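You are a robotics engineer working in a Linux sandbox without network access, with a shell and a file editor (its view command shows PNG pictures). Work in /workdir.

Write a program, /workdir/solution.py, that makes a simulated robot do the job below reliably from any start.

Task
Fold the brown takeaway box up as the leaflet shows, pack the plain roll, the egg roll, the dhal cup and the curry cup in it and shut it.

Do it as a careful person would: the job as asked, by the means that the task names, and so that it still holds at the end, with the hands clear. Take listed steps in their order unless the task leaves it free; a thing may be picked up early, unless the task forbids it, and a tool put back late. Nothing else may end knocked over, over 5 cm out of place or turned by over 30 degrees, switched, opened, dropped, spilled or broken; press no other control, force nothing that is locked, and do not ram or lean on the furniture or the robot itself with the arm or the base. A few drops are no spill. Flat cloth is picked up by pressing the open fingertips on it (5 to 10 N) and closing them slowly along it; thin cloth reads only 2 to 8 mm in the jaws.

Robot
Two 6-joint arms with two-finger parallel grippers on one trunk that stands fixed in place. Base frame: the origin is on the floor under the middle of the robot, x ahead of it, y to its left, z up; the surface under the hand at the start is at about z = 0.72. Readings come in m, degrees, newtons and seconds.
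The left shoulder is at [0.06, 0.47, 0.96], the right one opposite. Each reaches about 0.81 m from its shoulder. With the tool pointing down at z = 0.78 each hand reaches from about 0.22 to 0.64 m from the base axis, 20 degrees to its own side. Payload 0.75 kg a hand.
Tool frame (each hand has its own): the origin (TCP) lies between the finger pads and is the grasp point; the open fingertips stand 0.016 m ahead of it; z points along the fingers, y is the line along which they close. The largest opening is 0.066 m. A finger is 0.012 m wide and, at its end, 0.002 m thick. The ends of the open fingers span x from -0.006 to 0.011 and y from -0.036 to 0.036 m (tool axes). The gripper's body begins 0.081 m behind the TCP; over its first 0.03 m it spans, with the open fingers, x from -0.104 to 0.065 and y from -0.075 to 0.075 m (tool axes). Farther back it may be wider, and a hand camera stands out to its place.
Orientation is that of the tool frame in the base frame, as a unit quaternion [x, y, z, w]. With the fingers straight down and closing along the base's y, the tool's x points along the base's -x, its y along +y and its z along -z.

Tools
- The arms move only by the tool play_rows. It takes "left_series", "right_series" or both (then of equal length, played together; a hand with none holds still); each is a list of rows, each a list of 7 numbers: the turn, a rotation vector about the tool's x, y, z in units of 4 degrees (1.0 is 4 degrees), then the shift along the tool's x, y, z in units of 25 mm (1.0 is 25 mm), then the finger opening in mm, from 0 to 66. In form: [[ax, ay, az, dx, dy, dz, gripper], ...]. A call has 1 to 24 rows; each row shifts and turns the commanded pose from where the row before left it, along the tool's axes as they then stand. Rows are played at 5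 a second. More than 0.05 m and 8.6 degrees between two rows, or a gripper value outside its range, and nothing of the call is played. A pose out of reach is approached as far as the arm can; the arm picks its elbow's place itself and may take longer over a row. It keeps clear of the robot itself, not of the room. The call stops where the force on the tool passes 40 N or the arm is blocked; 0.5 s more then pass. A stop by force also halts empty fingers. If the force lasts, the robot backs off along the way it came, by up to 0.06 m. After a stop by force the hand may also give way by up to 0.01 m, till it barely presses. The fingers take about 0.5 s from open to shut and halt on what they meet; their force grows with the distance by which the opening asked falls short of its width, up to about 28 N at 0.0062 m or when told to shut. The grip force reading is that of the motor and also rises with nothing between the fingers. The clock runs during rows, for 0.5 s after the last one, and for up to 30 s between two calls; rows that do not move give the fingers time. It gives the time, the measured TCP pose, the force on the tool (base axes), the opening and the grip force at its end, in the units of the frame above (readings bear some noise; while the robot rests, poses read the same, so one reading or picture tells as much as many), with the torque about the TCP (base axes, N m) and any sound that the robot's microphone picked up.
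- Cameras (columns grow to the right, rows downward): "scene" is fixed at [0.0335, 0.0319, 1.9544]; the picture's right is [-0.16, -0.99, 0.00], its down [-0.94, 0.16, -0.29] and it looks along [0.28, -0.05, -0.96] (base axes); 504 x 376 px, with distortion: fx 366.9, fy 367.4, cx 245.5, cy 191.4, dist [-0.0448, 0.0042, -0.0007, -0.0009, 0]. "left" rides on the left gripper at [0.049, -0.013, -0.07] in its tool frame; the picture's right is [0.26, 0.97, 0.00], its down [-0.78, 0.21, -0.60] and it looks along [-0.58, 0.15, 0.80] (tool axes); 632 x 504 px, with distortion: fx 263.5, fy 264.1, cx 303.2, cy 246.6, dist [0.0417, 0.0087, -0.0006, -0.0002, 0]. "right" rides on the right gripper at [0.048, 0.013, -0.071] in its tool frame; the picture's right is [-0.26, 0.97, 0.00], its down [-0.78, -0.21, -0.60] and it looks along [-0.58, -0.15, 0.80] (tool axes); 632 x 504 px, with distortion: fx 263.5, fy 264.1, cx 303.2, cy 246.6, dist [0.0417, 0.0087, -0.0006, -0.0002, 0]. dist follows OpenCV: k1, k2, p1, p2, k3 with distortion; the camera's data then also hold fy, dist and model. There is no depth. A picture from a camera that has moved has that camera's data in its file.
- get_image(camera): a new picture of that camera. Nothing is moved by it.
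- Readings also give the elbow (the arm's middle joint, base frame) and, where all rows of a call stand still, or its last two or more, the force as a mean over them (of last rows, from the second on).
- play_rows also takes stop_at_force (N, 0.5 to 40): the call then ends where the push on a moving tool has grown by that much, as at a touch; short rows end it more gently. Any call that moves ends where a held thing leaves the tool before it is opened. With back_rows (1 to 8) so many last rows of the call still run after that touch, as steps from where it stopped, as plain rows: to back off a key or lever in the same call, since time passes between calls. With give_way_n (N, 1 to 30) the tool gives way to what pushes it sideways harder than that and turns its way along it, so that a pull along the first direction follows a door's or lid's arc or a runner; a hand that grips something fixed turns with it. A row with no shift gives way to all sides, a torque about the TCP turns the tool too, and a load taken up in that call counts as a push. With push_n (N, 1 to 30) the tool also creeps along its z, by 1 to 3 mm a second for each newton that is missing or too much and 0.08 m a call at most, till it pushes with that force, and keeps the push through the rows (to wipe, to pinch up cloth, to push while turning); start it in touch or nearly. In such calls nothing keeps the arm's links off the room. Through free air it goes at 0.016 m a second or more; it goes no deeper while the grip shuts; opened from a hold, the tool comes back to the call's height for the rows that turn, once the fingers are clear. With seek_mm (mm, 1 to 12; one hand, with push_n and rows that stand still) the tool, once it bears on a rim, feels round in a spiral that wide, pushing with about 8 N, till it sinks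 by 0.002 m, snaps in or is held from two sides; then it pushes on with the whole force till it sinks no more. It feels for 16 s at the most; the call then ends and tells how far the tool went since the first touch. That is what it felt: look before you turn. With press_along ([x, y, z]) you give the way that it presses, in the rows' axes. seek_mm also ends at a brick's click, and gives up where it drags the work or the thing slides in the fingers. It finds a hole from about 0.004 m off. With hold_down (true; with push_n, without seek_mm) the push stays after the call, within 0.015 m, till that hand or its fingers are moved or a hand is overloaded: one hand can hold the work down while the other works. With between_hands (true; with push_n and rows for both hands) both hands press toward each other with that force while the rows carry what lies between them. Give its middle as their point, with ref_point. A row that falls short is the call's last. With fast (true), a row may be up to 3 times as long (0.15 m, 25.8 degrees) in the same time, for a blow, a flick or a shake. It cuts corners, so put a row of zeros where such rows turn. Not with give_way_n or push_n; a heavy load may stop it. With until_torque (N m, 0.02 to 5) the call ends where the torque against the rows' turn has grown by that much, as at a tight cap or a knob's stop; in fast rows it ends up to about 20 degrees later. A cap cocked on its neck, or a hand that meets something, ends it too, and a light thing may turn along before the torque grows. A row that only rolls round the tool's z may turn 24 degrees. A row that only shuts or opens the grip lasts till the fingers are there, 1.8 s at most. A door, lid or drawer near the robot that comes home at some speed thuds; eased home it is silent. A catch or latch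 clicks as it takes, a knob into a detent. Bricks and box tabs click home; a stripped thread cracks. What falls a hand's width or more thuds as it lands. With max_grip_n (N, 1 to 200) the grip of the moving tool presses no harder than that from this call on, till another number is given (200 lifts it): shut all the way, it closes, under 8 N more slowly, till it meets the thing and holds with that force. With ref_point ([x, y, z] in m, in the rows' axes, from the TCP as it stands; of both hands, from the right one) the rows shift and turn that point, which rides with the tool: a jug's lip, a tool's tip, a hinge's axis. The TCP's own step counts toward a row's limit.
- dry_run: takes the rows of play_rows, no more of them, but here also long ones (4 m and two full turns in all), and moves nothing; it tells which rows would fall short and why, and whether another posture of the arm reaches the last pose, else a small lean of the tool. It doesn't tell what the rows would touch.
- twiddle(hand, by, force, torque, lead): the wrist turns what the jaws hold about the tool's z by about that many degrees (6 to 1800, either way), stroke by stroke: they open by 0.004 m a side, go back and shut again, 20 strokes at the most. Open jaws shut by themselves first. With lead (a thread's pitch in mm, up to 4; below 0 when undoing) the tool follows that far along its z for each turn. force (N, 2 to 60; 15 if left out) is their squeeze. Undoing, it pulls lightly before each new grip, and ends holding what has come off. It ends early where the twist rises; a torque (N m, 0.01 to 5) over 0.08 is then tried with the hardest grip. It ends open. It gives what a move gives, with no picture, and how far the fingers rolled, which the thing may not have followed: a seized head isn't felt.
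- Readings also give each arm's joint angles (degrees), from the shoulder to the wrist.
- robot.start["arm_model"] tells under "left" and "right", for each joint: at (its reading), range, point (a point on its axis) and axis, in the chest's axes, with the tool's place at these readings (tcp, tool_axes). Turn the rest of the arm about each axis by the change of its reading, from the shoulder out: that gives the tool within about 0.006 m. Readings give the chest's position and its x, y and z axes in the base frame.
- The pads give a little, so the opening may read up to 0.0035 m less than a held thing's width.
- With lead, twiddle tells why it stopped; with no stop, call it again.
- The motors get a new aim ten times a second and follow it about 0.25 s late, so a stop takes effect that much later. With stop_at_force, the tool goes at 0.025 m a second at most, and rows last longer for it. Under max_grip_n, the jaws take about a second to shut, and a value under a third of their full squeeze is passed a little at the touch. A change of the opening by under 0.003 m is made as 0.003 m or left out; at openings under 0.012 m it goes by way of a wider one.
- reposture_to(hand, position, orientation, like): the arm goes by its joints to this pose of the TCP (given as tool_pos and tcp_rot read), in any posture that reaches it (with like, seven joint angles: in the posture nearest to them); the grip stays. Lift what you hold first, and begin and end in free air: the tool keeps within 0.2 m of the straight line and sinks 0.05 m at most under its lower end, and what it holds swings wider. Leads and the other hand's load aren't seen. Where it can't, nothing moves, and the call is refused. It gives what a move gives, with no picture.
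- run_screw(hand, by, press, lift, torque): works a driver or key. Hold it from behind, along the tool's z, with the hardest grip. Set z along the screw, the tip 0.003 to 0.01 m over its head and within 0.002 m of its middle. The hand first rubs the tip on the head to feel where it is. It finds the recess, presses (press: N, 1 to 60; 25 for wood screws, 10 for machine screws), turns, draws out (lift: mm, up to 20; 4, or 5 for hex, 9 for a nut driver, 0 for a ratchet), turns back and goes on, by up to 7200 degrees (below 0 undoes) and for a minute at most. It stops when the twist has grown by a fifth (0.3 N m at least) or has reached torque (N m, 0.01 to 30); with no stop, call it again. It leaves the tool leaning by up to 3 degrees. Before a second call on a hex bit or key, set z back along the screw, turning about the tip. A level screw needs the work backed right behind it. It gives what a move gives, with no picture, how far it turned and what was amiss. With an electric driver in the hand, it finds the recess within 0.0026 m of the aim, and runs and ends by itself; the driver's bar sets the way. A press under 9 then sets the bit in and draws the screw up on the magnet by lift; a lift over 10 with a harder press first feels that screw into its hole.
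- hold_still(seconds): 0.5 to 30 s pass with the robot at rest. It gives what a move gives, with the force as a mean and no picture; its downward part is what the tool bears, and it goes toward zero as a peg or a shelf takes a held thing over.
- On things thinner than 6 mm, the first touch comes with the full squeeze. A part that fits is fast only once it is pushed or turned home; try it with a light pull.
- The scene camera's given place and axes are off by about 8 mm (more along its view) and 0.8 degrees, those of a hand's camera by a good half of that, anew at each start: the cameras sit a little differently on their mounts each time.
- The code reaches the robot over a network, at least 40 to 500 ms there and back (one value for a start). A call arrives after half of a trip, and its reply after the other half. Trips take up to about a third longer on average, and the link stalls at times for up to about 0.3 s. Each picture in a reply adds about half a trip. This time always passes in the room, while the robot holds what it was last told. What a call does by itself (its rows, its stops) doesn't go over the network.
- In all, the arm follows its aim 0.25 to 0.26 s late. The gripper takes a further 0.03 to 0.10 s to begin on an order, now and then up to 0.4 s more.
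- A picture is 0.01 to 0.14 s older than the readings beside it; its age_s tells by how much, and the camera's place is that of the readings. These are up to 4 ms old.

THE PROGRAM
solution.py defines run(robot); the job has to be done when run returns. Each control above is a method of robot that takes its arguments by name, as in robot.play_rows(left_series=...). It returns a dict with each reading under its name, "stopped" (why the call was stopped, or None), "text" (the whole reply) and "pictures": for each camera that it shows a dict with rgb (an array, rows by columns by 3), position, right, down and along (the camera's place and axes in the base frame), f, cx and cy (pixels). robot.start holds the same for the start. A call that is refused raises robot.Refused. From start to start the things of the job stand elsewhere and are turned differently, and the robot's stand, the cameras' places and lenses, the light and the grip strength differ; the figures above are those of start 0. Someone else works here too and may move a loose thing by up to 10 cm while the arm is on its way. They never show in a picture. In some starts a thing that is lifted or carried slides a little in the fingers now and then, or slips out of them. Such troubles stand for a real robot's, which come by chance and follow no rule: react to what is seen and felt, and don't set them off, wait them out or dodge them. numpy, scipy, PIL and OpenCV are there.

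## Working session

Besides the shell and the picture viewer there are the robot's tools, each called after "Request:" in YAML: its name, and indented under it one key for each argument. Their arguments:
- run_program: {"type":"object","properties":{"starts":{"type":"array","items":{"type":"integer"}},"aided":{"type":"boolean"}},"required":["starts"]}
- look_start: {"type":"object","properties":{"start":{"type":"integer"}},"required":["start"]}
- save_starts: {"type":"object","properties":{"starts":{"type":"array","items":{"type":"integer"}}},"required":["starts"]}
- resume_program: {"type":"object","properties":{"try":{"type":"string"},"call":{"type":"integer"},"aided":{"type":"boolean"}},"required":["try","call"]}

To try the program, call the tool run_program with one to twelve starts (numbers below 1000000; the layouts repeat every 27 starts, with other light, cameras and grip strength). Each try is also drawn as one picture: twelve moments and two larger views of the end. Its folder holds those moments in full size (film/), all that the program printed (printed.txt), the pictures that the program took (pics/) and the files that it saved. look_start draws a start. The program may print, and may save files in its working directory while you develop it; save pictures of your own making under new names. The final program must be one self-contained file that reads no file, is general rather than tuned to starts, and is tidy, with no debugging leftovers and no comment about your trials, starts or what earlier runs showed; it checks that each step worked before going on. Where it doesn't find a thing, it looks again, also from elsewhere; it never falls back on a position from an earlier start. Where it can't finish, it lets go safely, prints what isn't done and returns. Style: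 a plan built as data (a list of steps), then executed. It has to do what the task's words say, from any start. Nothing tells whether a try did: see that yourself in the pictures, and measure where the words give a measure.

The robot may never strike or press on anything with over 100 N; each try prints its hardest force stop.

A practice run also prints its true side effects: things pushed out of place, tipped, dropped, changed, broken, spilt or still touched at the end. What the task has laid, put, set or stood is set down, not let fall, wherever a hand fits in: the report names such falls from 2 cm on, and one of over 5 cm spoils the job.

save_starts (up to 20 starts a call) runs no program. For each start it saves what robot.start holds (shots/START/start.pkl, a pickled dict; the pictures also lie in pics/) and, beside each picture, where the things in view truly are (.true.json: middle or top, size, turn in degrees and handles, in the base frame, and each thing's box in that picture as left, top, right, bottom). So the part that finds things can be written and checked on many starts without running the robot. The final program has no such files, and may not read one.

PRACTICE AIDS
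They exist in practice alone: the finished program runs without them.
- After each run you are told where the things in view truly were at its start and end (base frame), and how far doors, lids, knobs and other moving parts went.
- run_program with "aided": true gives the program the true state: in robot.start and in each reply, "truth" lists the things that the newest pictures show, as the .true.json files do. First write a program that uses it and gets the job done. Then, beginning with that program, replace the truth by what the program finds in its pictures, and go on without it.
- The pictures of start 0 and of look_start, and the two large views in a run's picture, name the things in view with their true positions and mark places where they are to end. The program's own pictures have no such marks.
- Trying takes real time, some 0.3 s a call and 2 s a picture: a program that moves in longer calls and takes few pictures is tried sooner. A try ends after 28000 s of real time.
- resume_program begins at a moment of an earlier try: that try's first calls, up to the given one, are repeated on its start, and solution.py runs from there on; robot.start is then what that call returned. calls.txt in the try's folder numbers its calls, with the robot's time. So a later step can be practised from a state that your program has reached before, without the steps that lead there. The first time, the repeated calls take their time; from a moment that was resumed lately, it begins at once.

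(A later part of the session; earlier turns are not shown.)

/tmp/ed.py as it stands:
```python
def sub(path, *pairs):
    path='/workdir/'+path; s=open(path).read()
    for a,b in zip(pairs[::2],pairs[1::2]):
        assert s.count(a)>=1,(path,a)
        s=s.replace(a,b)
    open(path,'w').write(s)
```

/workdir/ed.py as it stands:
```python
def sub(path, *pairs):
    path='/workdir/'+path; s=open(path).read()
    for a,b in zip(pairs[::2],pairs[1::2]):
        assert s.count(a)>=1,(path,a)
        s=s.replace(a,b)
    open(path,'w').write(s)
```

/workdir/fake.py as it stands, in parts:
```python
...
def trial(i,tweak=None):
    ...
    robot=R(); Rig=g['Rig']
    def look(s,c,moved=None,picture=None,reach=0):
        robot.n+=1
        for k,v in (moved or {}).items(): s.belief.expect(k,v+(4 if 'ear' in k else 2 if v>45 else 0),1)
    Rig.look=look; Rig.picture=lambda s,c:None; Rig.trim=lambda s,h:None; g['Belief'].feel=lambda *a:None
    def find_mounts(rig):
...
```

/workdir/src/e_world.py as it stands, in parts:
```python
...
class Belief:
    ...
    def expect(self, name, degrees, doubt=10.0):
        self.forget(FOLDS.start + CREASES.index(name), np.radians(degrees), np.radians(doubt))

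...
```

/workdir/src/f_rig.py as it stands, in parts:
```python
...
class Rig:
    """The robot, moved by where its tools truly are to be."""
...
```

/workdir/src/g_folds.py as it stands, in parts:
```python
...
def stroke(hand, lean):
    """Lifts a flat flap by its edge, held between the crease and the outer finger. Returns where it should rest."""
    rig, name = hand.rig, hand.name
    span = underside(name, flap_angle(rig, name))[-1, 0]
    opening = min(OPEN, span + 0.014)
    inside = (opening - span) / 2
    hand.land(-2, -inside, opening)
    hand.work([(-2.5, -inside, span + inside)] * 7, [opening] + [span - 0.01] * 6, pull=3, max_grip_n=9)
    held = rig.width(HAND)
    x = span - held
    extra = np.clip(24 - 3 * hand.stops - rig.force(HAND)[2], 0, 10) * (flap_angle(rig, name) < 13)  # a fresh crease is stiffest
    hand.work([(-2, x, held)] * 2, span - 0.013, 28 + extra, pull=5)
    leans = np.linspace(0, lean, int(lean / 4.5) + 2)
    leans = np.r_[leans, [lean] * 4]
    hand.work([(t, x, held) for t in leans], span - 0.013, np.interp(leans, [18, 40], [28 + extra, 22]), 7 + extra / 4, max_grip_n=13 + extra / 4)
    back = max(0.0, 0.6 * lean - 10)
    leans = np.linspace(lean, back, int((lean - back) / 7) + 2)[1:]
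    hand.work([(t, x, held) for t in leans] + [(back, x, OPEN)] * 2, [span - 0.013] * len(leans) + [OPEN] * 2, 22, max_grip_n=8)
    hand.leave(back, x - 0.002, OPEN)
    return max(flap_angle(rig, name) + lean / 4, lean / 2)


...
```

```bash
cd /workdir && cat src/h_lid.py src/i_pack.py src/j_plan.py
```

```text
def tilt_back(rig, degrees=84.0):
    """Takes the box by its front wall and tips it backward, so that the table bends the back wall's crease."""
    def grasp(side, height=0.0):
        return rig.belief.box() @ tip_at(tool_axes(-UP, side * Y_AXIS), (0, -0.0782, 0.014 + height))

    def tipped(side, a):
        box, start = rig.belief.box(), grasp(side)
        lead = about(apply(start, TIP), -box[:3, 0], min(a, 4))
        return about(apply(box, (0, HALF_DEPTH, -CARD / 2)), -box[:3, 0], a) @ lead @ start

    side = rig.choose(HAND, (1, -1), lambda side: [grasp(side, 0.07)] + [tipped(side, a) for a in np.arange(0, degrees + 1, 7)])
    rig.travel(HAND, grasp(side, 0.07), 0.035, 0.09)
    rig.look(HAND)
    rig.play(HAND, line(rig.aimed(HAND), grasp(side, 0.05), 0.01) + [grasp(side, height) for height in (0.035, 0.02, 0.01)], 0.035)
    rig.trim(HAND)
    rig.play(HAND, [grasp(side)] * 5, [0.035] + [0] * 4, max_grip_n=200)
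    rig.play(HAND, [tipped(side, a) for a in np.arange(0, degrees + 1, 4)], 0)
    rig.wait(8)
    back = np.arange(degrees, -1, -4)
    rig.play(HAND, [tipped(side, a) for a in back] + [grasp(side)] * 3, [0] * len(back) + [0.03] * 3)
    rig.play(HAND, [grasp(side, height) for height in (0.01, 0.025, 0.045, 0.065, 0.085)], 0.03)
    rig.view(HAND, rig.belief.box()[:3, 3], [(turn(UP, slant) @ X_AXIS, 90, 0.3) for slant in (0, -20, 20)])
    rig.review({"back wall": 33})
    if flap_angle(rig, "back wall") < 20:
        raise Trouble("the back wall does not stay up")


LID = 0.1528


def heading(degrees):
    return np.array([np.cos(np.radians(degrees)), np.sin(np.radians(degrees))])


def on_lid(wall, lid, along):
    """A point (out, up) of the lid's outer face that far from its crease, at these angles of the back wall and the lid."""
    return WALL * heading(wall) + along * heading(wall + lid) + CARD / 2 * heading(wall + lid - 90)


def on_flap(wall, lid, flap, along):
    return WALL * heading(wall) + LID * heading(wall + lid) + along * heading(wall + lid + flap) + CARD / 2 * heading(wall + lid + flap - 90)


def shut_lid(rig):
    """The left hand leads the lid over by its far corner and holds it by the hinge; the right braces the box and tucks the flap in."""
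    def left(lean, point, which, opening, side=None):
        """The front (1) or the rear (-1) fingertip at a point."""
        side = side or chosen
        axes = turn(-Y_AXIS, lean) @ tool_axes(-UP, side * X_AXIS)
        return hinge(rig, "back wall") @ tip_at(axes, (point[0], 0, point[1]), finger(-side * which, opening)), opening

    def right(point, elevation, slant=None):
        G = hinge(rig, "back wall")
        return tip_at(pointing(turn(UP, aslant if slant is None else slant) @ G[:3, 0], elevation), apply(G, (point[0], 0, point[1])))

    def fork(wall, lid, side=None):
        opening = np.interp(wall + lid, [72, 86], [OPEN, 0.04])
        return left(max(wall + lid - 150, -72), on_lid(wall, lid, LID - 0.02), -1, opening, side)

    def astride(lid, side=None):
        front, rear = on_lid(90, lid, 0.048), np.array([CARD / 2 + 0.001, WALL - 0.014])
        return left(-np.degrees(np.arctan2(*np.abs(front - rear)[::-1])), front, 1, np.linalg.norm(front - rear), side)

    def plane(force):
        return np.asarray(force, float) @ hinge(rig, "back wall")[:3, [0, 2]].T

    def lead(stations, force=(0, 0)):
        return rig.course(HAND, [T for T, _ in stations], [g for _, g in stations], plane(force))

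    def go(*args):
        rig.drive({HAND: lead(*args)})

    def bearing(lid, along):
        return 0.3 / along * heading(lid + 180)

    start, flap = flap_angle(rig, "back wall"), flap_angle(rig, "lid flap")
    raising = [(wall, 0) for wall in np.linspace(start, 90, 12)] + [(90, lid) for lid in np.linspace(4, 44, 11)]
    brace = np.array([-2 * HALF_DEPTH - 0.008, 0.035])
    aslant = rig.choose("right", (0, -15, 15, -30, 30), lambda slant: [right(brace + (-0.03, 0.08), 45, slant), right(brace, 45, slant), right(on_flap(90, 75, 105, 0.026), 30, slant)])
    chosen = rig.choose(HAND, (1, -1), lambda side: [fork(*p, side)[0] for p in raising] + [astride(lid, side)[0] for lid in range(44, 95, 10)])
    rig.travel(HAND, fork(start, 0)[0] @ frame(p=-UP * 0.08), OPEN, 0.2)
    rig.look(HAND)
    rig.travel("right", right(brace - (0.03, 0), 45), 0, 0.1)
    rig.look("right")
    rig.go("right", right(brace, 45), step=0.01)
    rig.go(HAND, fork(start - 2, 0)[0] @ frame(p=-UP * 0.03), step=0.015)
    rig.go(HAND, fork(start - 2, 0)[0], step=0.015)
    for part in np.array_split(np.array(raising), 2):
        go([fork(*p) for p in part])
    far, near = on_lid(90, 44, LID - 0.02), on_lid(90, 44, 0.048)
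    go([left(lean, far, -1, 0.04) for lean in np.linspace(-20, -54, 6)] + [left(-54, far, -1, opening) for opening in (0.03, 0.02, 0.01, 0, 0)], bearing(44, 0.13))
    alongs = np.linspace(0.125, 0.048, 9)
    go([left(lean, on_lid(90, 44, along), 1, 0) for lean, along in zip(np.linspace(-50, -25, 9), alongs)],
       [bearing(44, along) + 0.08 / along * heading(-46) for along in alongs])
    go([left(-25, near, 1, opening) for opening in np.linspace(0.01, OPEN, 6)] + [left(lean, near, 1, OPEN) for lean in np.linspace(-30, -54, 5)], bearing(44, 0.048))
    go([astride(lid) for lid in np.linspace(44, 61, 6)], np.linspace(bearing(44, 0.048), (-1, -7.5), 6))
    rig.go("right", right(brace + (-0.05, 0.03), 40))
    rig.go("right", right(on_flap(90, 61, flap, 0.027) + (-0.08, 0.01), 45))
    for name, angle, doubt in (("back wall", 90, 2), ("lid", 61, 5), ("lid flap", flap, 4)):
        rig.belief.expect(name, angle, doubt)
    rig.review(camera="right")
    now = flap_angle(rig, "back wall"), flap_angle(rig, "lid"), flap_angle(rig, "lid flap")
    touch = on_flap(*now, 0.03) + 0.003 * heading(sum(now) - 90)
    rig.go("right", right(touch + (-0.03, 0.02), 32))
    rig.go("right", right(touch + (0.003, 0.008), 32), step=0.012)
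    rig.trim("right")
    sag = dict(rig.sag)

    def tuck(*ends, count=5):
        lids, flaps, pushes = np.linspace(ends[0], ends[-1], count).T
        points = [on_flap(90, lid, angle, 0.03) + 0.0026 * heading(lid + angle) for lid, angle in zip(lids, flaps)]
        push = np.outer(pushes, heading(-10))
        rig.drive({"right": rig.course("right", [right(point, 32) for point in points], 0, plane(push)),
                   HAND: lead([astride(lid) for lid in lids], (-1, -7) - push * (0.9, 0))})

    def insist(station):
        for _ in range(3):
            if max(abs(rig.miss(hand) @ rig.belief.box()[:3, 1]) for hand in HANDS) < 0.002:
                break
            for hand in HANDS:
                rig.trim(hand)
            tuck(station, count=2)

    tuck((now[1], now[2], 0), (63, 82, 4))
    tuck((64, 87, 4.5), (68, 104, 5.5))
    insist((68, 104, 5.5))
    tuck((69.5, 104, 5.5), (77, 105, 5.5), count=6)
    rig.sag = sag
    last = on_flap(90, 77, 105, 0.03) + (-0.0026, 0)
    rig.drive({"right": rig.course("right", [right(last + (-off, off / 2), 32) for off in (0.002, 0.005, 0.009, 0.015, 0.03)], 0, plane(np.outer([5, 3, 1, 0, 0], heading(-10)))),
               HAND: lead([astride(lid) for lid in (78, 79, 80, 80, 80)], np.c_[[-5, -3, -1, 0, 0], [-8] * 5])})
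    go([astride(lid) for lid in np.linspace(82, 93, 6)], (0, -11))
    rig.wait(5)
    rig.go(HAND, rig.aimed(HAND) @ frame(p=-UP * 0.02), step=0.005)
    rig.go(HAND, rig.aimed(HAND) @ frame(p=-UP * 0.08))
    rig.park(HAND)
    rig.view("right", rig.belief.box()[:3, 3], [(turn(UP, slant) @ Y_AXIS, elevation, 0.25) for elevation in (70, 60, 50) for slant in (-30, 0)])
    for name, angle in {"back wall": 88, "lid flap": 85, "right lid wing": 90, "left lid wing": 90}.items():
        rig.belief.expect(name, angle, 3)
    rig.review({"lid": 93}, "right")
    rig.park("right")
    if flap_angle(rig, "lid") + flap_angle(rig, "back wall") < 174:
        raise Trouble("the lid does not stay down")


# ---------------------------------------------------------------- moving the box

def locked(rig):
    return flap_angle(rig, "inner wall") > 85


def food_rim(name, T):
    """Points round a thing's outline."""
    size = (ROLL if "roll" in name else CUP) / 2
    a = np.radians(np.arange(0, 360, 15))
    ring = np.c_[np.cos(a), np.sin(a), 0 * a]
    return apply(T, (np.clip(1.3 * ring, -1, 1) if "roll" in name else ring) * size)


def in_box(rig, point):
    x, y, _ = apply(inverse(rig.belief.box()), point)
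    return abs(x) < HALF_WIDTH and abs(y) < HALF_DEPTH


def good_place(rig, wanted, front):
    """Where both arms reach the box well: square, safely on the table, at the wanted y or, if that is more, `front` from the food."""
    x = max(0.415, rig.edge + 0.115)
    rims = [food_rim(name, T) for name, T in rig.food.items() if not in_box(rig, T[:3, 3])]
    return on_table(x, max([wanted] + [py + front for rim in rims for px, py, _ in rim if abs(px - x) < 0.11]), 0, TABLE + CARD / 2)


def bring_box(rig, wanted=0.24, front=0.21):
    """Slides the box to a good place by one of its upright walls."""
    target = good_place(rig, wanted, front)
    off = gap(target, rig.belief.box())
    walls = ["front wall"] if locked(rig) else [name for name in ("left side", "right side") if flap_angle(rig, name) > 60]
    if not walls or (abs(off[0]) < 0.016 and -0.025 < off[1] < 0.016 and abs(np.degrees(off[5])) < 6):
        return

    def grasp(box, name, side, pitch, height=0.0):
        wall = inverse(rig.belief.box()) @ hinge(rig, name)
        middle = (np.interp(height, [0, 0.012], [0.02, 0.04]) / np.tan(np.radians(flap_angle(rig, name))) - 0.0033 * locked(rig), 0, 0.032 + height)
        return box @ wall @ tip_at(turn(X_AXIS, pitch) @ tool_axes(-UP, side * X_AXIS), middle)

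    options = [(name, side, pitch) for pitch in (0, 15, -15) for name in walls for side in (1, -1)]
    hold = rig.choose(HAND, options, lambda hold: [grasp(box, *hold, height) for box in (rig.belief.box(), target) for height in (0.05, 0)])
    rig.travel(HAND, grasp(rig.belief.box(), *hold, 0.05), 0.04, 0.18 if flap_angle(rig, "back wall") > 20 else 0.11)
    rig.look(HAND)
    box = rig.belief.box()
    rig.play(HAND, [grasp(box, *hold, height) for height in (0.04, 0.025, 0.012, 0.004, 0)], 0.036)
    rig.trim(HAND)
    rig.play(HAND, [grasp(box, *hold)] * 4, 0, max_grip_n=200)
    if not 0.001 < rig.width(HAND) < 0.014:
        raise Trouble("the wall is not in the fingers")
    rig.play(HAND, [grasp(T, *hold) for T in line(box, target, 0.012, 3.0)] + [grasp(target, *hold)] * 2, 0)
    rig.belief.place_box(on_table(*target[:2, 3], yaw_of(target)), 0.005, 2)
    rig.play(HAND, [grasp(target, *hold, height) for height in (0, 0, 0, 0.012, 0.03, 0.055)], [0.012, 0.025, 0.03, 0.036, 0.045, OPEN])
    rig.review()


# ---------------------------------------------------------------- packing

PLACES = {"plain roll": (0.052, 0.002), "egg roll": (-0.052, 0.002), "dhal cup": (0.0, -0.025), "curry cup": (0.0, 0.035)}
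GENTLE_GRIP, HOVER, FOUND = 4.0, 0.068, 0.34


def width_of(name):
    return (ROLL if "roll" in name else CUP)[0]


def holding(name, spin, pitch, lean, along):
    """The tool's frame in that of a thing that it holds."""
    height, depth = (0.0135, 0.005) if "roll" in name else (0.025, 0.012)
    return tip_at(turn(UP, spin) @ turn(Y_AXIS, lean) @ pointing(Y_AXIS, 90 - pitch), (0, along, height + 0.0002 * abs(lean)), TIP - UP * depth)


def clearance(rig, name, points):
    """How far points stand from the other food and from the box's walls."""
    gaps = [0.05]
    for other, T in rig.food.items():
        if other != name:
            x, y, z = np.abs(apply(inverse(T), points)).T
            aside = np.hypot(x, np.maximum(y - 0.042, 0)) - 0.021 if "roll" in other else np.hypot(x, y) - CUP[0] / 2
            gaps += list(np.maximum(aside, z - CUP[2]))
    x, y, z = np.abs(apply(inverse(rig.belief.box()), points)).T
    return min(gaps + list(np.maximum(np.abs(np.maximum(x - HALF_WIDTH, y - HALF_DEPTH + 0.003)) - 0.003, z - WALL)))


def finger_room(rig, name, T):
    """The clearance of the fingers round a thing, with the tool at this pose."""
    fingers = [TIP + (x * (0.005 + 0.2 * up), side * (width_of(name) / 2 + 0.005 + 0.42 * up), -up)
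               for x in (-1, 1) for side in (-1, 1) for up in (0, 0.015, 0.04)]
    return clearance(rig, name, apply(T, fingers))


def holds(rig, name, steepest):
    """The ways to take a thing where it lies, leaning by no more than that; the upright and roomy ones first."""
    def cost(way):
        return np.abs(way) @ (0, 1, 2, 3000) - 5000 * min(finger_room(rig, name, rig.food[name] @ holding(name, *way)), 0.005)

    pitches = [pitch for pitch in (0, 8, -8, 15, -15, 22, 29, 36) if pitch <= steepest]
    if "cup" in name:
        return sorted(product(range(0, 360, 15), pitches, [0], [0]), key=cost)
    return sorted(product((0, 180), pitches, (0, 5, -5, 10, -10, 14, -14), (0, 0.015, -0.015) if steepest > 15 else [0]), key=cost)


def reaches(rig, hand, *poses):
    return rig.posture(hand, [raised(T, height) for T in poses for height in (0, HOVER)])[1] > 3.5


def into_box(rig, name):
    """The left hand's way to take a thing and the thing's frame in the box, or None where it can't."""
    for way in holds(rig, name, 15):
        T = holding(name, *way)
        if abs(way[2]) < 6 and reaches(rig, HAND, rig.food[name] @ T):
            for spin in (0, 180) if "roll" in name else (120, 60, -120, -60):
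                place = on_table(*PLACES[name], spin - way[0], CARD / 2)
                if reaches(rig, HAND, rig.food[name] @ T, rig.belief.box() @ place @ T):
                    return way, place
    return None


def into_reach(rig, name):
    """A hand, its way to take a thing, and a free place from which the left hand can then take it."""
    here, box = rig.food[name], rig.belief.box()
    places = [on_table(x, y, yaw, TABLE) for x in np.arange(rig.edge + 0.04, 0.56, 0.02)
              for y in np.arange(-0.1, box[1, 3] - HALF_DEPTH - 0.02, 0.02) for yaw in range(0, 360, 30)
              if np.linalg.norm((x, y) - SHOULDERS[HAND][:2]) < 0.585]
    places = [T for T in places if food_rim(name, T)[:, 0].min() > rig.edge + 0.015 and clearance(rig, name, food_rim(name, T)) > 0.012]
    places.sort(key=lambda T: np.linalg.norm(gap(here, T) * (1, 1, 0, 0, 0, 0.03)))
    for way in holds(rig, name, 36):
        hold = holding(name, *way)
        for hand in HANDS:
            if reaches(rig, hand, here @ hold):
                for T in places:
                    if reaches(rig, hand, T @ hold) and finger_room(rig, name, T @ hold) > 0.004 and reaches(rig, hand, here @ hold, T @ hold):
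                        return hand, way, T
    raise Trouble(f"no hand reaches the {name}")


def see_food(rig, camera, picture, name, centre, reach):
    """Notes where a picture shows a thing, and tells whether it does."""
    T, misfit = find_food(picture, rig.eye(camera, picture), name, centre, reach)
    if in_box(rig, T[:3, 3]):
        T, misfit = find_food(picture, rig.eye(camera, picture), name, T[:2, 3], 0.01, CARD)
    if misfit > FOUND + 0.12 * in_box(rig, T[:3, 3]):
        return False
    if name in rig.food and ("cup" in name or T[:3, 0] @ rig.food[name][:3, 0] < 0):
        T = T @ frame(turn(UP, yaw_of(rig.food[name]) - yaw_of(T) if "cup" in name else 180))
    rig.food[name] = T
    return True


def seek_food(rig, names):
    """Looks for things from overhead, then through the hands' cameras. Returns those that are still missing."""
    for camera, place in (("scene", None), ("right", (0.45, -0.08)), (HAND, (0.45, 0.08)), (HAND, rig.belief.box()[:2, 3])):
        if camera == "scene":
            for hand in HANDS:
                rig.park(hand)
        else:
            way = np.r_[place - SHOULDERS[camera][:2], 0]
            rig.view(camera, np.r_[place, TABLE], [(way, elevation, 0.34) for elevation in (95, 85, 75, 65)])
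        picture = rig.picture(camera)
        names = [name for name in names if not see_food(rig, camera, picture, name, (0.48, 0.1), 0.32)]
        if camera == "right":
            rig.park(camera)
        if not names:
            break
    for name in names:
        rig.food.pop(name, None)
    return names


def pick_up(rig, hand, name, way):
    """Takes a thing and lifts it clear of the box's walls."""
    hold, expected = holding(name, *way), rig.food[name]
    rig.travel(hand, raised(expected @ hold, HOVER), OPEN, 0.12)
    if not see_food(rig, hand, rig.picture(hand), name, expected[:2, 3], 0.05):
        raise Trouble(f"the {name} is not where it was")
    off = gap(expected, rig.food[name])
    if np.linalg.norm(off[:3]) > 0.025 or abs(np.degrees(off[5])) > 15:
        raise Trouble(f"the {name} has moved")
    T, opening = rig.food[name] @ hold, min(width_of(name) + (0.01 if in_box(rig, expected[:3, 3]) else 0.016), OPEN)
    rig.play(hand, [raised(T, height) for height in (0.055, 0.042, 0.032, 0.026)], opening)
    rig.trim(hand)
    rig.play(hand, [raised(T, height) for height in (0.018, 0.01, 0.004, 0)], opening)
    rig.grip(hand, 0, 8, max_grip_n=GENTLE_GRIP)
    if not -0.01 < rig.width(hand) - width_of(name) < 0.005:
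        raise Trouble(f"the {name} is not in the fingers")
    rig.play(hand, [raised(T, height) for height in (0.004, 0.012, 0.025, 0.04, 0.055, HOVER)], carrying=True)


def put_down(rig, hand, name, way, place):
    """Lowers a held thing from above its place and lets go of it."""
    T, opening = place @ holding(name, *way), width_of(name) + 0.007
    rig.play(hand, [raised(T, height) for height in (HOVER, 0.055, 0.042, 0.034)], carrying=True)
    rig.trim(hand)
    rig.play(hand, [raised(T, height) for height in (0.027, 0.02, 0.013, 0.007, 0.003, 0, -0.001)], carrying=True)
    rig.food[name] = place
    rig.play(hand, [raised(T, height) for height in (0, 0, 0, 0.004, 0.012, 0.025, 0.045, HOVER, HOVER)], [opening] * 7 + [OPEN] * 2)
    if not see_food(rig, hand, rig.picture(hand), name, place[:2, 3], 0.03):
        raise Trouble(f"the {name} is not where it was put")


def packed(rig, name):
    off = gap(rig.belief.box() @ on_table(*PLACES[name], 0), rig.food[name])
    return abs(off[0]) < 0.009 and abs(off[1]) < 0.012 and ("cup" in name or abs(np.sin(off[5])) < 0.15)


def pack(rig, name):
    """Puts a thing in its place in the box, by way of a place on the table where the left hand does not reach it."""
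    if name not in rig.food and seek_food(rig, [name]):
        raise Trouble(f"the {name} is nowhere to be seen")
    for _ in range(4):
        if packed(rig, name):
            return
        plan = into_box(rig, name)
        if plan is None:
            hand, way, place = into_reach(rig, name)
            rig.park(HANDS[hand == HAND])
            pick_up(rig, hand, name, way)
            rig.travel(hand, raised(place @ holding(name, *way), HOVER), clear=HOVER, carrying=True)
            put_down(rig, hand, name, way, place)
            rig.park("right")
        else:
            way, place = plan
            pick_up(rig, HAND, name, way)
            rig.travel(HAND, raised(rig.belief.box() @ place @ holding(name, *way), HOVER), clear=HOVER, carrying=True)
            rig.look(HAND)
            put_down(rig, HAND, name, way, rig.belief.box() @ place)
    if not packed(rig, name):
        raise Trouble(f"the {name} does not lie in its place")


# ---------------------------------------------------------------- the job

def find_mounts(rig):
    """Finds where each hand's camera truly sits, from the open fingers in its picture."""
    for hand in HANDS:
        rig.park(hand)
        picture = rig.picture(hand)
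        nominal = inverse(links(hand, rig.joints(hand))[0]) @ picture.pose
        first = Picture(rig.robot.start["pictures"][hand])
        fits = [find_mount(picture, nominal, rig.width(hand)), find_mount(first, nominal, rig.robot.start[hand + "_width"])]
        rig.belief.mounts[hand] = min(fits, key=lambda fit: fit[1])[0]


def find_box(rig):
    """Seeks the box all over the table from overhead, and else through the left hand's camera."""
    for hand in HANDS:
        rig.park(hand)
    picture = rig.picture("scene")
    rig.edge = near_edge(picture, rig.eye("scene", picture))
    rig.belief.unsettle(0.1, 30)
    try:
        rig.look("scene", picture=picture, reach=0.3)
    except Trouble:
        rig.view(HAND, rig.belief.box()[:3, 3], [(X_AXIS, elevation, 0.4) for elevation in (95, 80, 65)])
        rig.look(HAND, reach=0.25)


def survey(rig):
    """Finds the box and the food, and learns from several sides of the box how far each arm's readings are off."""
    find_mounts(rig)
    rig.belief.place_box(on_table(0.45, 0.25, 0), 0.1, 30)
    find_box(rig)
    seek_food(rig, FOOD)
    for hand, y, views in (("right", -0.12, ((60, 85, 0.34), (90, 70, 0.3), (70, 60, 0.26))),
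                           (HAND, 0.03, ((0, 90, 0.36), (-90, 90, 0.28), (80, 100, 0.28), (0, 65, 0.26)))):
        for bearing, elevation, distance in views:
            rig.view(hand, apply(rig.belief.box(), (0, y, 0)),
                     [(turn(UP, bearing) @ X_AXIS, elevation - less, distance + less / 400) for less in range(0, 51, 10)])
            rig.look(hand, reach=0.05)
        rig.park("right")


def fold_first_side(rig):
    """Raises the side that lies handier, so that the box can be moved by it."""
    if max(flap_angle(rig, name) for name in ("right side", "left side")) < 60:
        fold_flap(rig, "right side" if rig.belief.box()[0, 3] < 0.43 else "left side", 82)


def recover(rig):
    """Lets go, lifts the hands clear and finds the things anew."""
    let_go(rig)
    find_box(rig)
    seek_food(rig, FOOD)


def let_go(rig):
    for hand in HANDS:
        opening = min(rig.width(hand) + 0.012, OPEN)
        rig.grip(hand, opening, max_grip_n=200)
        away = rig.aimed(hand) @ frame(p=-UP * 0.06)
        if apply(rig.aimed(hand), TIP)[2] < TABLE + 0.2 and rig.solve(hand, [away]):
            rig.go(hand, away, step=0.012)


PLAN = [
    ("look over the table", survey),
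    ("fold a side up", fold_first_side),
    ("set the blank square", bring_box),
    ("fold the right side up", fold_flap, "right side", 82),
    ("fold the left side up", fold_flap, "left side", 82),
    ("set the blank square", bring_box),
    ("fold the right front ear in", fold_ear, "right front ear"),
    ("fold the left front ear in", fold_ear, "left front ear"),
    ("fold the right back ear in", fold_ear, "right back ear"),
    ("fold the left back ear in", fold_ear, "left back ear"),
    ("set the box square", bring_box),
    ("fold the front wall up", tilt_box),
    ("bring the box near the right arm", bring_box, 0.2, 0.135),
    ("fold the wall top and the inner wall over", roll_over),
    ("set the box square", bring_box, 0.21),
    ("fold the right lid wing up", fold_flap, "right lid wing", 94),
    ("fold the left lid wing up", fold_flap, "left lid wing", 94),
    ("fold the lid flap up", fold_flap, "lid flap", 56),
    ("set the box square", bring_box, 0.21),
    ("fold the back wall up", tilt_back),
    ("look for the food", seek_food, FOOD),
    *[(f"pack the {name}", pack, name) for name in FOOD],
    ("bring the box near the right arm", bring_box, 0.16),
    ("shut the lid", shut_lid),
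]


def run(robot):
    rig = Rig(robot)
    for index, (title, action, *arguments) in enumerate(PLAN):
        for attempt in range(4):
            try:
                if attempt:
                    recover(rig)
                action(rig, *arguments)
                break
            except (Trouble, robot.Refused) as trouble:
                print(f"{title}: {trouble}")
        else:
            let_go(rig)
            print("Not done:", "; ".join(step[0] for step in PLAN[index:]))
            return
    print("The box is folded, packed and shut.")
```

```bash
cd /workdir && cat src/c_blank.py src/e_world.py && cat sm.py && cat mk.py
```

```text
# ---------------------------------------------------------------- the box

# The box's frame lies in the middle of its floor, halfway through the card: x toward the right side,
# y toward the lid, z up. Outlines are those of the flat blank, in mm, anticlockwise, each beginning
# with its crease.
CARD = 0.003
HALF_WIDTH, HALF_DEPTH, WALL = 0.0965, 0.0815, 0.0533


def mirrored(outline):
    return [(-x, y) for x, y in outline[1::-1] + outline[:1:-1]]


SIDE = [(96.5, 81.5), (96.5, -81.5), (100, -78.2), (148, -78.2), (149.8, -78.2), (149.8, 78.2), (148, 78.2), (100, 78.2)]
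FRONT_EAR = [(148, -78.2), (99.7, -78.2), (99.7, -137), (138, -137), (148, -119)]
BACK_EAR = [(99.7, 78.2), (148, 78.2), (148, 119), (138, 137), (99.7, 137)]
WING = [(92, 280), (92, 141), (106, 146), (116, 153.5), (124, 163), (131, 175), (137, 189), (137, 263)]
PANELS = {
    "floor": (None, [(-96.5, -81.5), (96.5, -81.5), (96.5, 81.5), (-96.5, 81.5)]),
    "right side": ("floor", SIDE),
    "left side": ("floor", mirrored(SIDE)),
    "right front ear": ("right side", FRONT_EAR),
    "left front ear": ("left side", mirrored(FRONT_EAR)),
    "right back ear": ("right side", BACK_EAR),
    "left back ear": ("left side", mirrored(BACK_EAR)),
    "front wall": ("floor", [(98, -81.5), (-98, -81.5), (-98, -134.8), (98, -134.8)]),
    "wall top": ("front wall", [(94, -134.8), (-94, -134.8), (-94, -141.5), (94, -141.5)]),
    "inner wall": ("wall top", [(94, -141.5), (-94, -141.5), (-92, -191.5), (-70, -191.5), (-69, -194), (-37, -194),
                                (-36, -191.5), (36, -191.5), (37, -194), (69, -194), (70, -191.5), (92, -191.5)]),
    "back wall": ("floor", [(-98, 81.5), (98, 81.5), (98, 134.8), (-98, 134.8)]),
    "lid": ("back wall", [(-92, 134.8), (92, 134.8), (92, 287.6), (-92, 287.6)]),
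    "right lid wing": ("lid", WING),
    "left lid wing": ("lid", mirrored(WING)),
    "lid flap": ("lid", [(-87, 287.6), (87, 287.6), (75, 332), (-75, 332)]),
}
OUTLINES = {name: np.c_[np.array(outline) / 1000, np.zeros(len(outline))] for name, (_, outline) in PANELS.items()}
CREASES = list(PANELS)[1:]
SLOTS = [np.array([(x0, -72.8, 0), (x1, -72.8, 0), (x1, -77.2, 0), (x0, -77.2, 0)]) / 1000
         for x0, x1 in ((34.7, 71.3), (-71.3, -34.7))]


def crease(name):
    """A point of a panel's crease and the axis about which it folds up, on the flat blank."""
    a, b = OUTLINES[name][:2]
    return (a + b) / 2, unit(b - a)


def panel_frames(angles):
    """For each panel, the motion from the flat blank to where it is at these fold angles."""
    frames = {"floor": np.eye(4)}
    for name in CREASES:
        frames[name] = frames[PANELS[name][0]] @ about(*crease(name), angles.get(name, 0.0))
    return frames


# ---------------------------------------------------------------- what is believed about the arms and the box

FAIR_MATCH, GOOD_MATCH = 0.55, 0.7  # shares of the outline that have to show
OFFSETS = {"left": slice(0, 6), "right": slice(6, 12), "scene": slice(12, 18)}
BOX, FOLDS, UNKNOWNS = slice(18, 24), slice(24, 24 + len(CREASES)), 24 + len(CREASES)


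class Belief:
    """A Kalman filter over the joints' true offsets, the scene camera's, the box's place and its fold angles."""

    def __init__(self):
        self.x = np.zeros(UNKNOWNS)
        joints = np.radians([2.0, 1.0, 1.0, 3.5, 2.5, 3.0])
        self.P = np.diag(np.r_[joints, joints, 0.006, 0.006, 0.01, np.radians([0.7] * 3),
                               0.02, 0.02, 0.001, 0.002, 0.002, 0.1, [0.002] * len(CREASES)] ** 2)
        self.mounts = {}

    def box(self, x=None):
        six = (self.x if x is None else x)[BOX]
        return frame(rotation(UP * six[5]) @ rotation([six[3], six[4], 0]), six[:3] + UP * (TABLE + CARD / 2))

    def angles(self, x=None):
        return dict(zip(CREASES, np.degrees((self.x if x is None else x)[FOLDS])))

    def forget(self, index, value, doubt):
        self.P[index, :] = self.P[:, index] = 0
        self.x[index], self.P[index, index] = value, doubt ** 2

    def place_box(self, T, shift=0.01, degrees=3.0):
        for k, value, doubt in ((0, T[0, 3], shift), (1, T[1, 3], shift), (5, np.radians(yaw_of(T)), np.radians(degrees))):
            self.forget(BOX.start + k, value, doubt)

    def unsettle(self, shift=0.008, degrees=2.5):
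        """The box has been handled: it may have moved, and its bent creases with it."""
        doubts = np.r_[shift, shift, 0, 0, 0, np.radians(degrees), np.where(np.abs(self.x[FOLDS]) > 0.15, 0.05, 0.005)]
        self.P[BOX.start:, BOX.start:] += np.diag(doubts ** 2)

    def loosen(self, hand):
        """The offsets of an arm change a little with its posture."""
        self.P[OFFSETS[hand], OFFSETS[hand]] += np.diag(np.radians([0.1, 0.15, 0.15, 0.15, 0.15, 0.15]) ** 2)

    def expect(self, name, degrees, doubt=10.0):
        self.forget(FOLDS.start + CREASES.index(name), np.radians(degrees), np.radians(doubt))

    def tool(self, hand, q, x=None):
        return links(hand, q + (self.x if x is None else x)[OFFSETS[hand]])[0]

    def eye(self, camera, picture, q, x=None):
        x = self.x if x is None else x
        if camera == "scene":
            return picture.pose @ nudge(x[OFFSETS[camera]])
        return self.tool(camera, q, x) @ self.mounts[camera]

    def feel(self, hand, q, local, height, doubt=0.0008):
        """Takes in that a point of the tool rests at a known height."""
        def level(x):
            return apply(self.tool(hand, q, x), local)[2]

        J = np.array([(level(self.x + step) - level(self.x)) / 1e-6 for step in np.eye(UNKNOWNS) * 1e-6])
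        gain = self.P @ J / (J @ self.P @ J + doubt ** 2)
        self.x, self.P = self.x + gain * (height - level(self.x)), self.P - np.outer(gain, J @ self.P)

    def see_box(self, camera, picture, q, moved, reach, least):
        """Fits the box to a picture, after seeking it that far around, and tells whether it fits.

        `moved` gives for creases the angles between which they may have come to rest."""
        sight = Sight(self, camera, picture, q)
        if reach:
            sight.seek(reach)
        unsure = HANGS_ON[EDGE_PANEL][:, [CREASES.index(name) for name in moved]].any(axis=1)
        sight.fit((30, 20, 10, 5), ~unsure)
        for name, span in moved.items():
            sight.scan(name, *span)
        match = sight.fit((10, 6, 3, 3), EDGE_PANEL >= 0)
        if match > least:
            self.x, self.P = sight.x[:UNKNOWNS], np.linalg.inv(sight.certainty)[:UNKNOWNS, :UNKNOWNS]
        return match > least


class Sight:
    """The fit of a belief to one picture. Six more unknowns take up the camera's own small error."""

    def __init__(self, belief, camera, picture, q):
        self.belief, self.camera, self.picture, self.q = belief, camera, picture, q
        jitter = np.r_[[0.0007] * 3, [0.002] * 3] * (0.1 if camera == "scene" else 1)
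        self.prior = np.diag(np.r_[np.zeros(UNKNOWNS), jitter ** -2.0])
        self.prior[:UNKNOWNS, :UNKNOWNS] = np.linalg.inv(belief.P)
        self.expected = np.r_[belief.x, np.zeros(6)]
        self.x, self.certainty = self.expected.copy(), self.prior

    def view(self, x):
        return inverse(self.belief.eye(self.camera, self.picture, self.q, x) @ nudge(x[UNKNOWNS:])) @ self.belief.box(x)

    def outline(self, x, among):
        return Outline(self.picture, self.view(x), panel_frames(self.belief.angles(x)), among)

    def seek(self, reach):
        """Sets the box where the picture's colours put it."""
        box, eye = self.belief.box(), self.belief.eye(self.camera, self.picture, self.q)
        marks = box_marks(self.belief.angles(), apply(inverse(box), eye[:3, 3]))
        spread = 180 if self.camera == "scene" else 30
        found, _ = TopView(self.picture, eye, box[:2, 3], reach, 0.005, margin=0.35).find(marks, yaw_of(box) + np.arange(-spread, spread, 5), CARD / 2)
        self.x[BOX.start + np.array([0, 1, 5])] = *found[:2, 3], np.radians(yaw_of(found))

    def scan(self, name, low, high):
        """Sets a crease to the angle at which the edges of what hangs on it show best."""
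        k, steps = CREASES.index(name), np.arange(-2.5, 2.6, 0.5)

        def merit(angle):
            self.x[FOLDS.start + k] = angle
            outline = self.outline(self.x, HANGS_ON[EDGE_PANEL, k])
            if len(outline.index) == 0:
                return 0.0
            shown = np.clip(outline.evidence(steps), 0, 1) * (1 - (steps / 5) ** 2)
            return (shown.max(axis=1) - 0.45).sum() - 0.5 * self.prior[FOLDS.start + k, FOLDS.start + k] * (angle - self.expected[FOLDS.start + k]) ** 2

        self.x[FOLDS.start + k] = max(np.radians(np.arange(low, high + 0.1, 1.5)), key=merit)

    def fit(self, reaches, among):
        """Draws the outline onto the edges found within fewer and fewer pixels. Returns the share that matches."""
        picture, match = self.picture, 0.0
        rigid = np.r_[OFFSETS[self.camera], BOX, UNKNOWNS:UNKNOWNS + 6]
        for reach in reaches:
            outline = self.outline(self.x, among & ((EDGE_PANEL != 0) | (reach < 6)))
            if len(outline.index) < 10:
                return 0.0
            steps = np.arange(-reach, reach + 0.1, 0.5)
            offset, strength = peak(outline.evidence(steps) * np.exp(-0.5 * (steps / reach) ** 2), steps)
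            use = strength > 0.4
            if use.sum() < 10:
                return 0.0
            found, across = (outline.at + outline.across * offset[:, None])[use], outline.across[use]
            flat, index = outline.flat[use], outline.index[use]
            scale = max(0.6, reach / 5) * np.where(EDGE_CUT[index], 1, 1.6)
            for _ in range(3):
                x, V, frames = self.x, self.view(self.x), panel_frames(self.belief.angles(self.x))
                points = posed(frames, EDGE_PANEL[index], flat)
                seen = apply(V, points)
                at = picture.project(seen)
                miss = ((at - found) * across).sum(axis=1)
                slope = np.stack([((picture.project(seen + step) - at) * across).sum(axis=1) / 1e-6
                                  for step in np.eye(3) * 1e-6], axis=1)
                J = np.zeros((len(miss), len(x)))
                for k in rigid:
                    J[:, k] = ((apply(self.view(x + 1e-6 * (np.arange(len(x)) == k)), points) - seen) * slope).sum(axis=1) / 1e-6
                for k, name in enumerate(CREASES):
                    pivot, axis = crease(name)
                    swing = np.cross(frames[name][:3, :3] @ axis, points - apply(frames[name], pivot))
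                    J[:, FOLDS.start + k] = (swing @ V[:3, :3].T * slope).sum(axis=1) * HANGS_ON[EDGE_PANEL[index], k]
                weight = 1 / (scale ** 2 + miss ** 2) / 4
                self.certainty = J.T @ (J * weight[:, None]) + self.prior
                self.x = x - np.linalg.solve(self.certainty, J.T @ (weight * miss) + self.prior @ (x - self.expected))
            match = float((np.abs(miss) < 2.5 * scale).sum() / len(outline.index))
        return match
"""sm.py [runs...] : compact per-step summary; sm.py run step[-step] : details"""
import sys,glob,os,re
def finds(r):
    r,_,s=r.partition('/'); return sorted(glob.glob(f'/workdir/runs/{int(r):03d}_start{s or "*"}'),key=lambda d:int(d.split('start')[1]))
def find(r): return finds(r)[0]
def lines(d): return open(d+'/out.txt').read().split('\n')
a=sys.argv[1:]
if len(a)>=2 and (a[1].startswith('s') or a[1].startswith('c')):
    d=find(a[0]); lo,_,hi=a[1][1:].partition('-'); lo=int(lo); hi=int(hi or lo); step=-1; n=0
    for l in lines(d):
        m=re.match(r'== (\d+)',l)
        if m: step=int(m.group(1))
        m=re.match(r'#(\d+)',l)
        if m: n=int(m.group(1))
        if lo<=(step if a[1][0]=='s' else n)<=hi and not(len(a)>2 and re.search(a[2],l)): print(re.sub(r'stopped in |; the commanded pose.*|\(left hand\)|<fold_flap|<fold_ear|<pack','',l)[:190])
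else:
    for d in [d for r in a for d in finds(r)]:
        out=[]; L=lines(d)
        for l in L:
            m=re.match(r'== (\d+) .*#(\d+)',l)
            if m: out.append(f'{m.group(1)}@{m.group(2)}')
            elif l.startswith('== end') : out.append('\n   '+l[3:])
            elif 'BAD' in l: out.append('['+' '.join(l.split()[:5:2])+']')
            elif '>>' in l and 'left the tool' not in l and 'click' not in l: out.append('['+l.split()[0]+l[l.index('>>')+2:][:70]+']')
            elif l and not l.startswith('#'): out.append('\n   '+l[:200].replace('<run_path>.',''))
        print(os.path.basename(d),' '.join(out))
"""mk.py [dev] [NAME=VALUE ...] [run:call] [extra.py] -> solution.py"""
import glob,sys,pickle
def source():
    return ''.join(open(f).read() for f in sorted(glob.glob('/workdir/src/[a-y]_*.py')))
if __name__=='__main__':
    s=source()
    if sys.argv[1:]:
        s+=open('/workdir/devrig.py').read()
        for a in sys.argv[1:]:
            if '=' in a: s+=a+'\n'
            elif ':' in a:
                r,n=a.split(':'); r,_,st=r.partition('/'); d=sorted(glob.glob(f'/workdir/runs/{int(r):03d}_start{st or chr(42)}'))[0]; log=pickle.load(open(d+'/log.pkl','rb')); n=int(n)
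                s+='RESUME=%r\nRESUME_AT=%d\nFIRST=%d\n'%(log[n-1]['state'],n,(log[n] if n<len(log) else log[n-1])['step']); print(d,s[-9:])
            elif a.endswith('.py'): s+=open(a).read()
    open('/workdir/solution.py','w').write(s)
```

```bash
cd /workdir && cat devrig.py && python3 sm.py 70/0 c85-105
```

```text
# ================================================================ development wrapper
import pickle, builtins, copy, traceback, sys as _sys, time as _time
def print(*a, **k):
    with open('out.txt', 'a') as f: builtins.print(*a, file=f, **k)
np.set_printoptions(precision=4, suppress=True, linewidth=200)
BOXN = 'brown takeaway box'
def short(n): return ''.join(w[0] for w in n.split()).upper() if n != 'lid' else 'lid'
def ints(v, s=1): return ','.join('%d' % round(x * s) for x in v)
class Spy:
    """Logs every call; keeps the newest truth of each thing."""
    def __init__(s, robot):
        s.r = robot; s.start = robot.start; s.Refused = robot.Refused; s.log = []; s.truth = {}; s.fresh = set(); s.rig = None; s.step = 0; s.shown = {}; s.pending = None; s.take(robot.start)
    def take(s, r):
        s.fresh = set()
        for t in r.get('truth') or []: s.truth[t['name']] = t; s.fresh.add(t['name'])
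    def flush(s):
        if s.log and s.log[-1]['kind'] != 'old' and 'state' not in s.log[-1]: s.log[-1]['state'] = s.state()
        if s.pending:
            e, s.pending, rig = s.pending, None, s.rig; out = ''
            Bi = inverse(rig.belief.box())
            for h in HANDS:
                if h + '_series' in e['kw']:
                    out += f" {h[0]} {ints(apply(Bi @ rig.tool(h), TIP), 1000)} e{ints(Bi[:3, :3] @ rig.miss(h), 1000)} F{ints(Bi[:3, :3] @ rig.force(h))} w{1000 * rig.width(h):.1f}/{rig.reading[h + '_gripper_force']:.0f}"
            if e['kind'] != 'pic': print(f"#{len(s.log)} {e['tag']}{out} |{s.tstate()}", *e['extra'])
    def __getattr__(s, name):
        def call(**kw):
            s.flush()
            f = _sys._getframe(1); tags = []
            while f.f_code.co_name not in ('stepper', 'run', 'test', '<module>'):
                if not (isinstance(f.f_locals.get('self'), Rig) and f.f_code.co_name not in ('travel', 'park')): tags.append(f.f_code.co_name)
                last = f; f = f.f_back
            r = getattr(s.r, name)(**kw); s.take(r)
            e = dict(kind=name, kw=kw, r={k: v for k, v in r.items() if k != 'pictures'}, tag='<'.join(tags[:2]), step=s.step, extra=[])
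            if name == 'get_image':
                c = kw['camera']; e.update(kind='pic', cam=c, pic=r['pictures'][c], q=None if c == 'scene' else s.rig.joints(c), before=copy.deepcopy(vars(s.rig.belief)), fits=[])
            else:
                e['extra'] = ['>> ' + l[:110] for l in r['text'].split('\n') if not l.startswith(('left_', 'right_', 'chest', 't:', 'stop', 'left joints', 'right joints'))] + (['>> ' + r['stopped'][:110]] if r['stopped'] else [])
            s.log.append(e); s.pending = e; return r
        return call
    def state(s):
        d = {k: v for k, v in vars(s.rig).items() if k not in ('robot', 'belief')}
        d['reading'] = {k: v for k, v in d['reading'].items() if k not in ('pictures', 'truth', 'arm_model')}
        return pickle.dumps((d, vars(s.rig.belief), s.truth))
    def ang(s, n): return s.truth.get(BOXN + ' ' + n, {}).get('now', np.nan)
    def tstate(s):
        out = ''
        for k, t in sorted(s.truth.items()):
            v = np.array([t['now']]) if 'now' in t and k.startswith(BOXN) else np.r_[np.array(t['centre']) * 1000, t['yaw'], t['tilt']] if k == BOXN or k in FOOD else None
            if v is not None and np.abs(v - s.shown.get(k, 0)).max() > 1.9:
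                s.shown[k] = v; out += f" {short(k[19:]) if 'now' in t else 'box' if k == BOXN else short(k)}={ints(v if len(v) == 1 or v[4] else v[:4] if k in FOOD else v[[0, 1, 3]])}"
        return out
_see_box, _fit, _see_food, _run = Belief.see_box, Sight.fit, see_food, run
def _fit2(self, *a):
    SPY.match = m = _fit(self, *a); SPY.sight = self; return m
def _see_box2(w, camera, picture, q, moved, reach, least):
    before = copy.deepcopy(vars(w)); ok = _see_box(w, camera, picture, q, moved, reach, least); t = SPY.truth.get(BOXN); x = SPY.sight.x; A = w.angles(x); B = w.box(x)
    SPY.log[-1].get('fits', []).append((before, moved, reach))
    print(f"#{len(SPY.log)} LOOK {camera[0]} m{SPY.match:.2f}{'' if ok else ' BAD'} at {ints(B[:2, 3], 1000)},{yaw_of(B):.0f}", *([f"err {ints(B[:2, 3] - t['centre'][:2], 1000)},{yaw_of(B) - t['yaw']:.1f}"] if t else []),
          *[f'{short(k)}={v:.0f}({SPY.ang(k):.0f})' for k, v in A.items() if k in moved or (abs(v - SPY.ang(k)) > 3.5 and BOXN + ' ' + k in SPY.fresh)])
    return ok
_find_food = find_food
def find_food(picture, eye, name, *a):
    T, m = _find_food(picture, eye, name, *a); t = SPY.truth.get(name)
    print(f"#{len(SPY.log)} FOOD {name} m{m:.2f} at {ints(T[:2, 3], 1000)},{yaw_of(T):.0f}", *([f"err {ints(T[:2, 3] - t['centre'][:2], 1000)},{((yaw_of(T) - t['yaw'] + 90) % 180 - 90) * ('roll' in name):.0f}"] if t else []))
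    return T, m
Belief.see_box, Sight.fit = _see_box2, _fit2
_Rig = Rig
class Rig(_Rig):
    def __init__(self, spy):
        if 'RESUME' in globals():
            d, b, truth = pickle.loads(RESUME); spy.truth = {**truth, **spy.truth}
            vars(self).update(d); self.robot = spy; self.belief = Belief(); vars(self.belief).update(b); spy.log = [dict(kind='old')] * RESUME_AT
        else: _Rig.__init__(self, spy)
        spy.rig = self
class Enough(Exception): pass
def run(robot):
    global SPY, PLAN
    SPY = Spy(robot); t0 = _time.time(); count = {}
    def wrap(k, title, action):
        def stepper(rig, *a):
            SPY.flush(); SPY.step = k; count[k] = count.get(k, 0) + 1
            if k > globals().get('LAST', 99) or count[k] > globals().get('TRIES', 99): raise Enough
            print(f'== {k} {title} (after #{len(SPY.log)}, {_time.time() - t0:.0f}s)')
            try: return action(rig, *a)
            except Trouble:
                SPY.flush()
                if count[k] >= globals().get('TRIES', 99): print('!!', traceback.format_exc().split('\n')[-2]); raise Enough
                raise
        return stepper
    PLAN = [(t, wrap(k, t, f), *a) for k, (t, f, *a) in enumerate(PLAN) if k >= globals().get('FIRST', 0)]
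    try: test(Rig(SPY)) if 'test' in globals() else _run(SPY)
    except Enough: pass
    except Exception: print(traceback.format_exc())
    SPY.flush(); print(f'== end (after #{len(SPY.log)}, {_time.time() - t0:.0f}s)', ' '.join(f'{short(k)}={SPY.ang(k):.0f}' for k in CREASES))
    for k, e in enumerate(SPY.log[:-1]):
        if e['kind'] == 'pic' and SPY.log[k + 1]['kind'] == 'pic' and 0: e.pop('state', None)
    pickle.dump(SPY.log, open('log.pkl', 'wb'))
#85 LOOK l m0.90 at 421,295,-1 err -1,6,0.1 LS=4(5)
#86 touch_down<land l -124,0,8 e0,0,0 F-1,1,3 w66.0/0 |
#87 touch_down<land l -123,0,1 e0,0,0 F-2,3,20 w65.8/0 |
#88 work<stroke l -119,0,0 e1,0,0 F-7,2,24 w59.0/8 |
#89 work<stroke l -119,0,1 e1,0,0 F-8,1,22 w59.0/8 |
#90 work<stroke l -104,1,23 e3,1,-3 F-12,1,23 w49.1/12 | box=429,289,-1 LS=60
#91 work<stroke l -119,0,15 e2,0,0 F3,-1,9 w65.1/0 | LS=29
#92 leave<stroke l -119,-2,63 e3,-2,2 F4,-4,-2 w66.0/0 |
#93 LOOK l m0.97 at 430,294,-1 err 0,5,0.3 LS=28(29)
#94 touch_down<land l -118,-1,10 e1,0,0 F-3,2,2 w62.9/0 |
#95 touch_down<land l -120,1,1 e1,1,0 F1,1,16 w63.1/1 |
#96 work<stroke l -108,1,1 e8,1,0 F2,-1,18 w40.3/6 | LS=46
#97 work<stroke l -120,3,1 e5,3,0 F6,-2,5 w35.6/2 | box=425,290,-1 LS=43
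#98 work<stroke l -120,3,4 e0,0,0 F0,-1,6 w35.2/0 | LS=52 >> row 5 : the force on the tool passed its limit at 40 N (the readings are from after the 
#99 escape l -121,2,5 e-2,2,-1 F-3,1,2 w41.8/2 | box=427,289,-1 LS=44
#100 escape l -134,1,10 e0,1,0 F4,-1,-4 w65.8/0 | box=429,289,-1 LS=28
#101 escape l -136,3,73 e-1,3,1 F4,-3,-2 w65.8/0 |
#102 LOOK l m0.96 at 430,294,-0 err 1,5,0.7 LS=28(28)
#103 touch_down<land l -122,2,8 e0,1,0 F-3,2,2 w61.8/0 |
#104 touch_down<land l -119,0,1 e1,0,0 F-2,-1,18 w61.2/0 |
#105 work<stroke l -110,0,1 e6,0,0 F0,0,14 w38.9/4 | LS=46
```

```bash
cd /workdir && python3 - <<'E'
from ed import sub
sub('src/g_folds.py','    x = span - held\n','    x = min(span - held, -0.004)\n')
sub('fake.py','''    def look(s,c,moved=None,picture=None,reach=0):
        robot.n+=1
        for k,v in (moved or {}).items(): s.belief.expect(k,v+(4 if 'ear' in k else 2 if v>45 else 0),1)
    Rig.look=look;''','''    def look(s,c,moved=None,picture=None,reaches=0,least=0):
        robot.n+=1
        for k,v in (moved or {}).items(): s.belief.expect(k,v+(4 if 'ear' in k else 2 if v>45 else 0),1)
        return True
    Rig.glance=look;''')
E
python3 fake.py 17 0 13
```

```text
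17 536 3s 2->0.42,0.24 12->0.42,0.20 p:r8,0c30 p:l0,0c50 e:r0,0c50 e:l0,0c41 d:l15,0c27 c:r0,0c50 c:l0,0c50 25->0.42,0.16 | tight 11l:6 21r:3 21l:6 22l:4 22r:5 23l:4 24l:7
0 530 3s 2->0.41,0.29 12->0.41,0.21 14->0.41,0.29 p:l29,14c50 21 FAR0.00 p:l0,0c50 e:r8,0c22 e:l0,0c17 d:l0,0c50 c:l0,0c50 25->0.41,0.16 | tight 11l:6 21l:3 22l:4 22r:6
13 537 3s 2->0.45,0.28 12->0.45,0.20 14->0.45,0.28 p:l36,-10c50 p:l0,0c50 e:r36,0c50 e:l0,0c9 d:l0,0c50 c:r0,0c50 c:l0,0c50 25->0.45,0.16 | tight 21l:3 22l:6 22r:4 26r:5
```

```bash
cd /workdir && python3 mk.py dev TRIES=1 && echo ok
```

```text
ok
```

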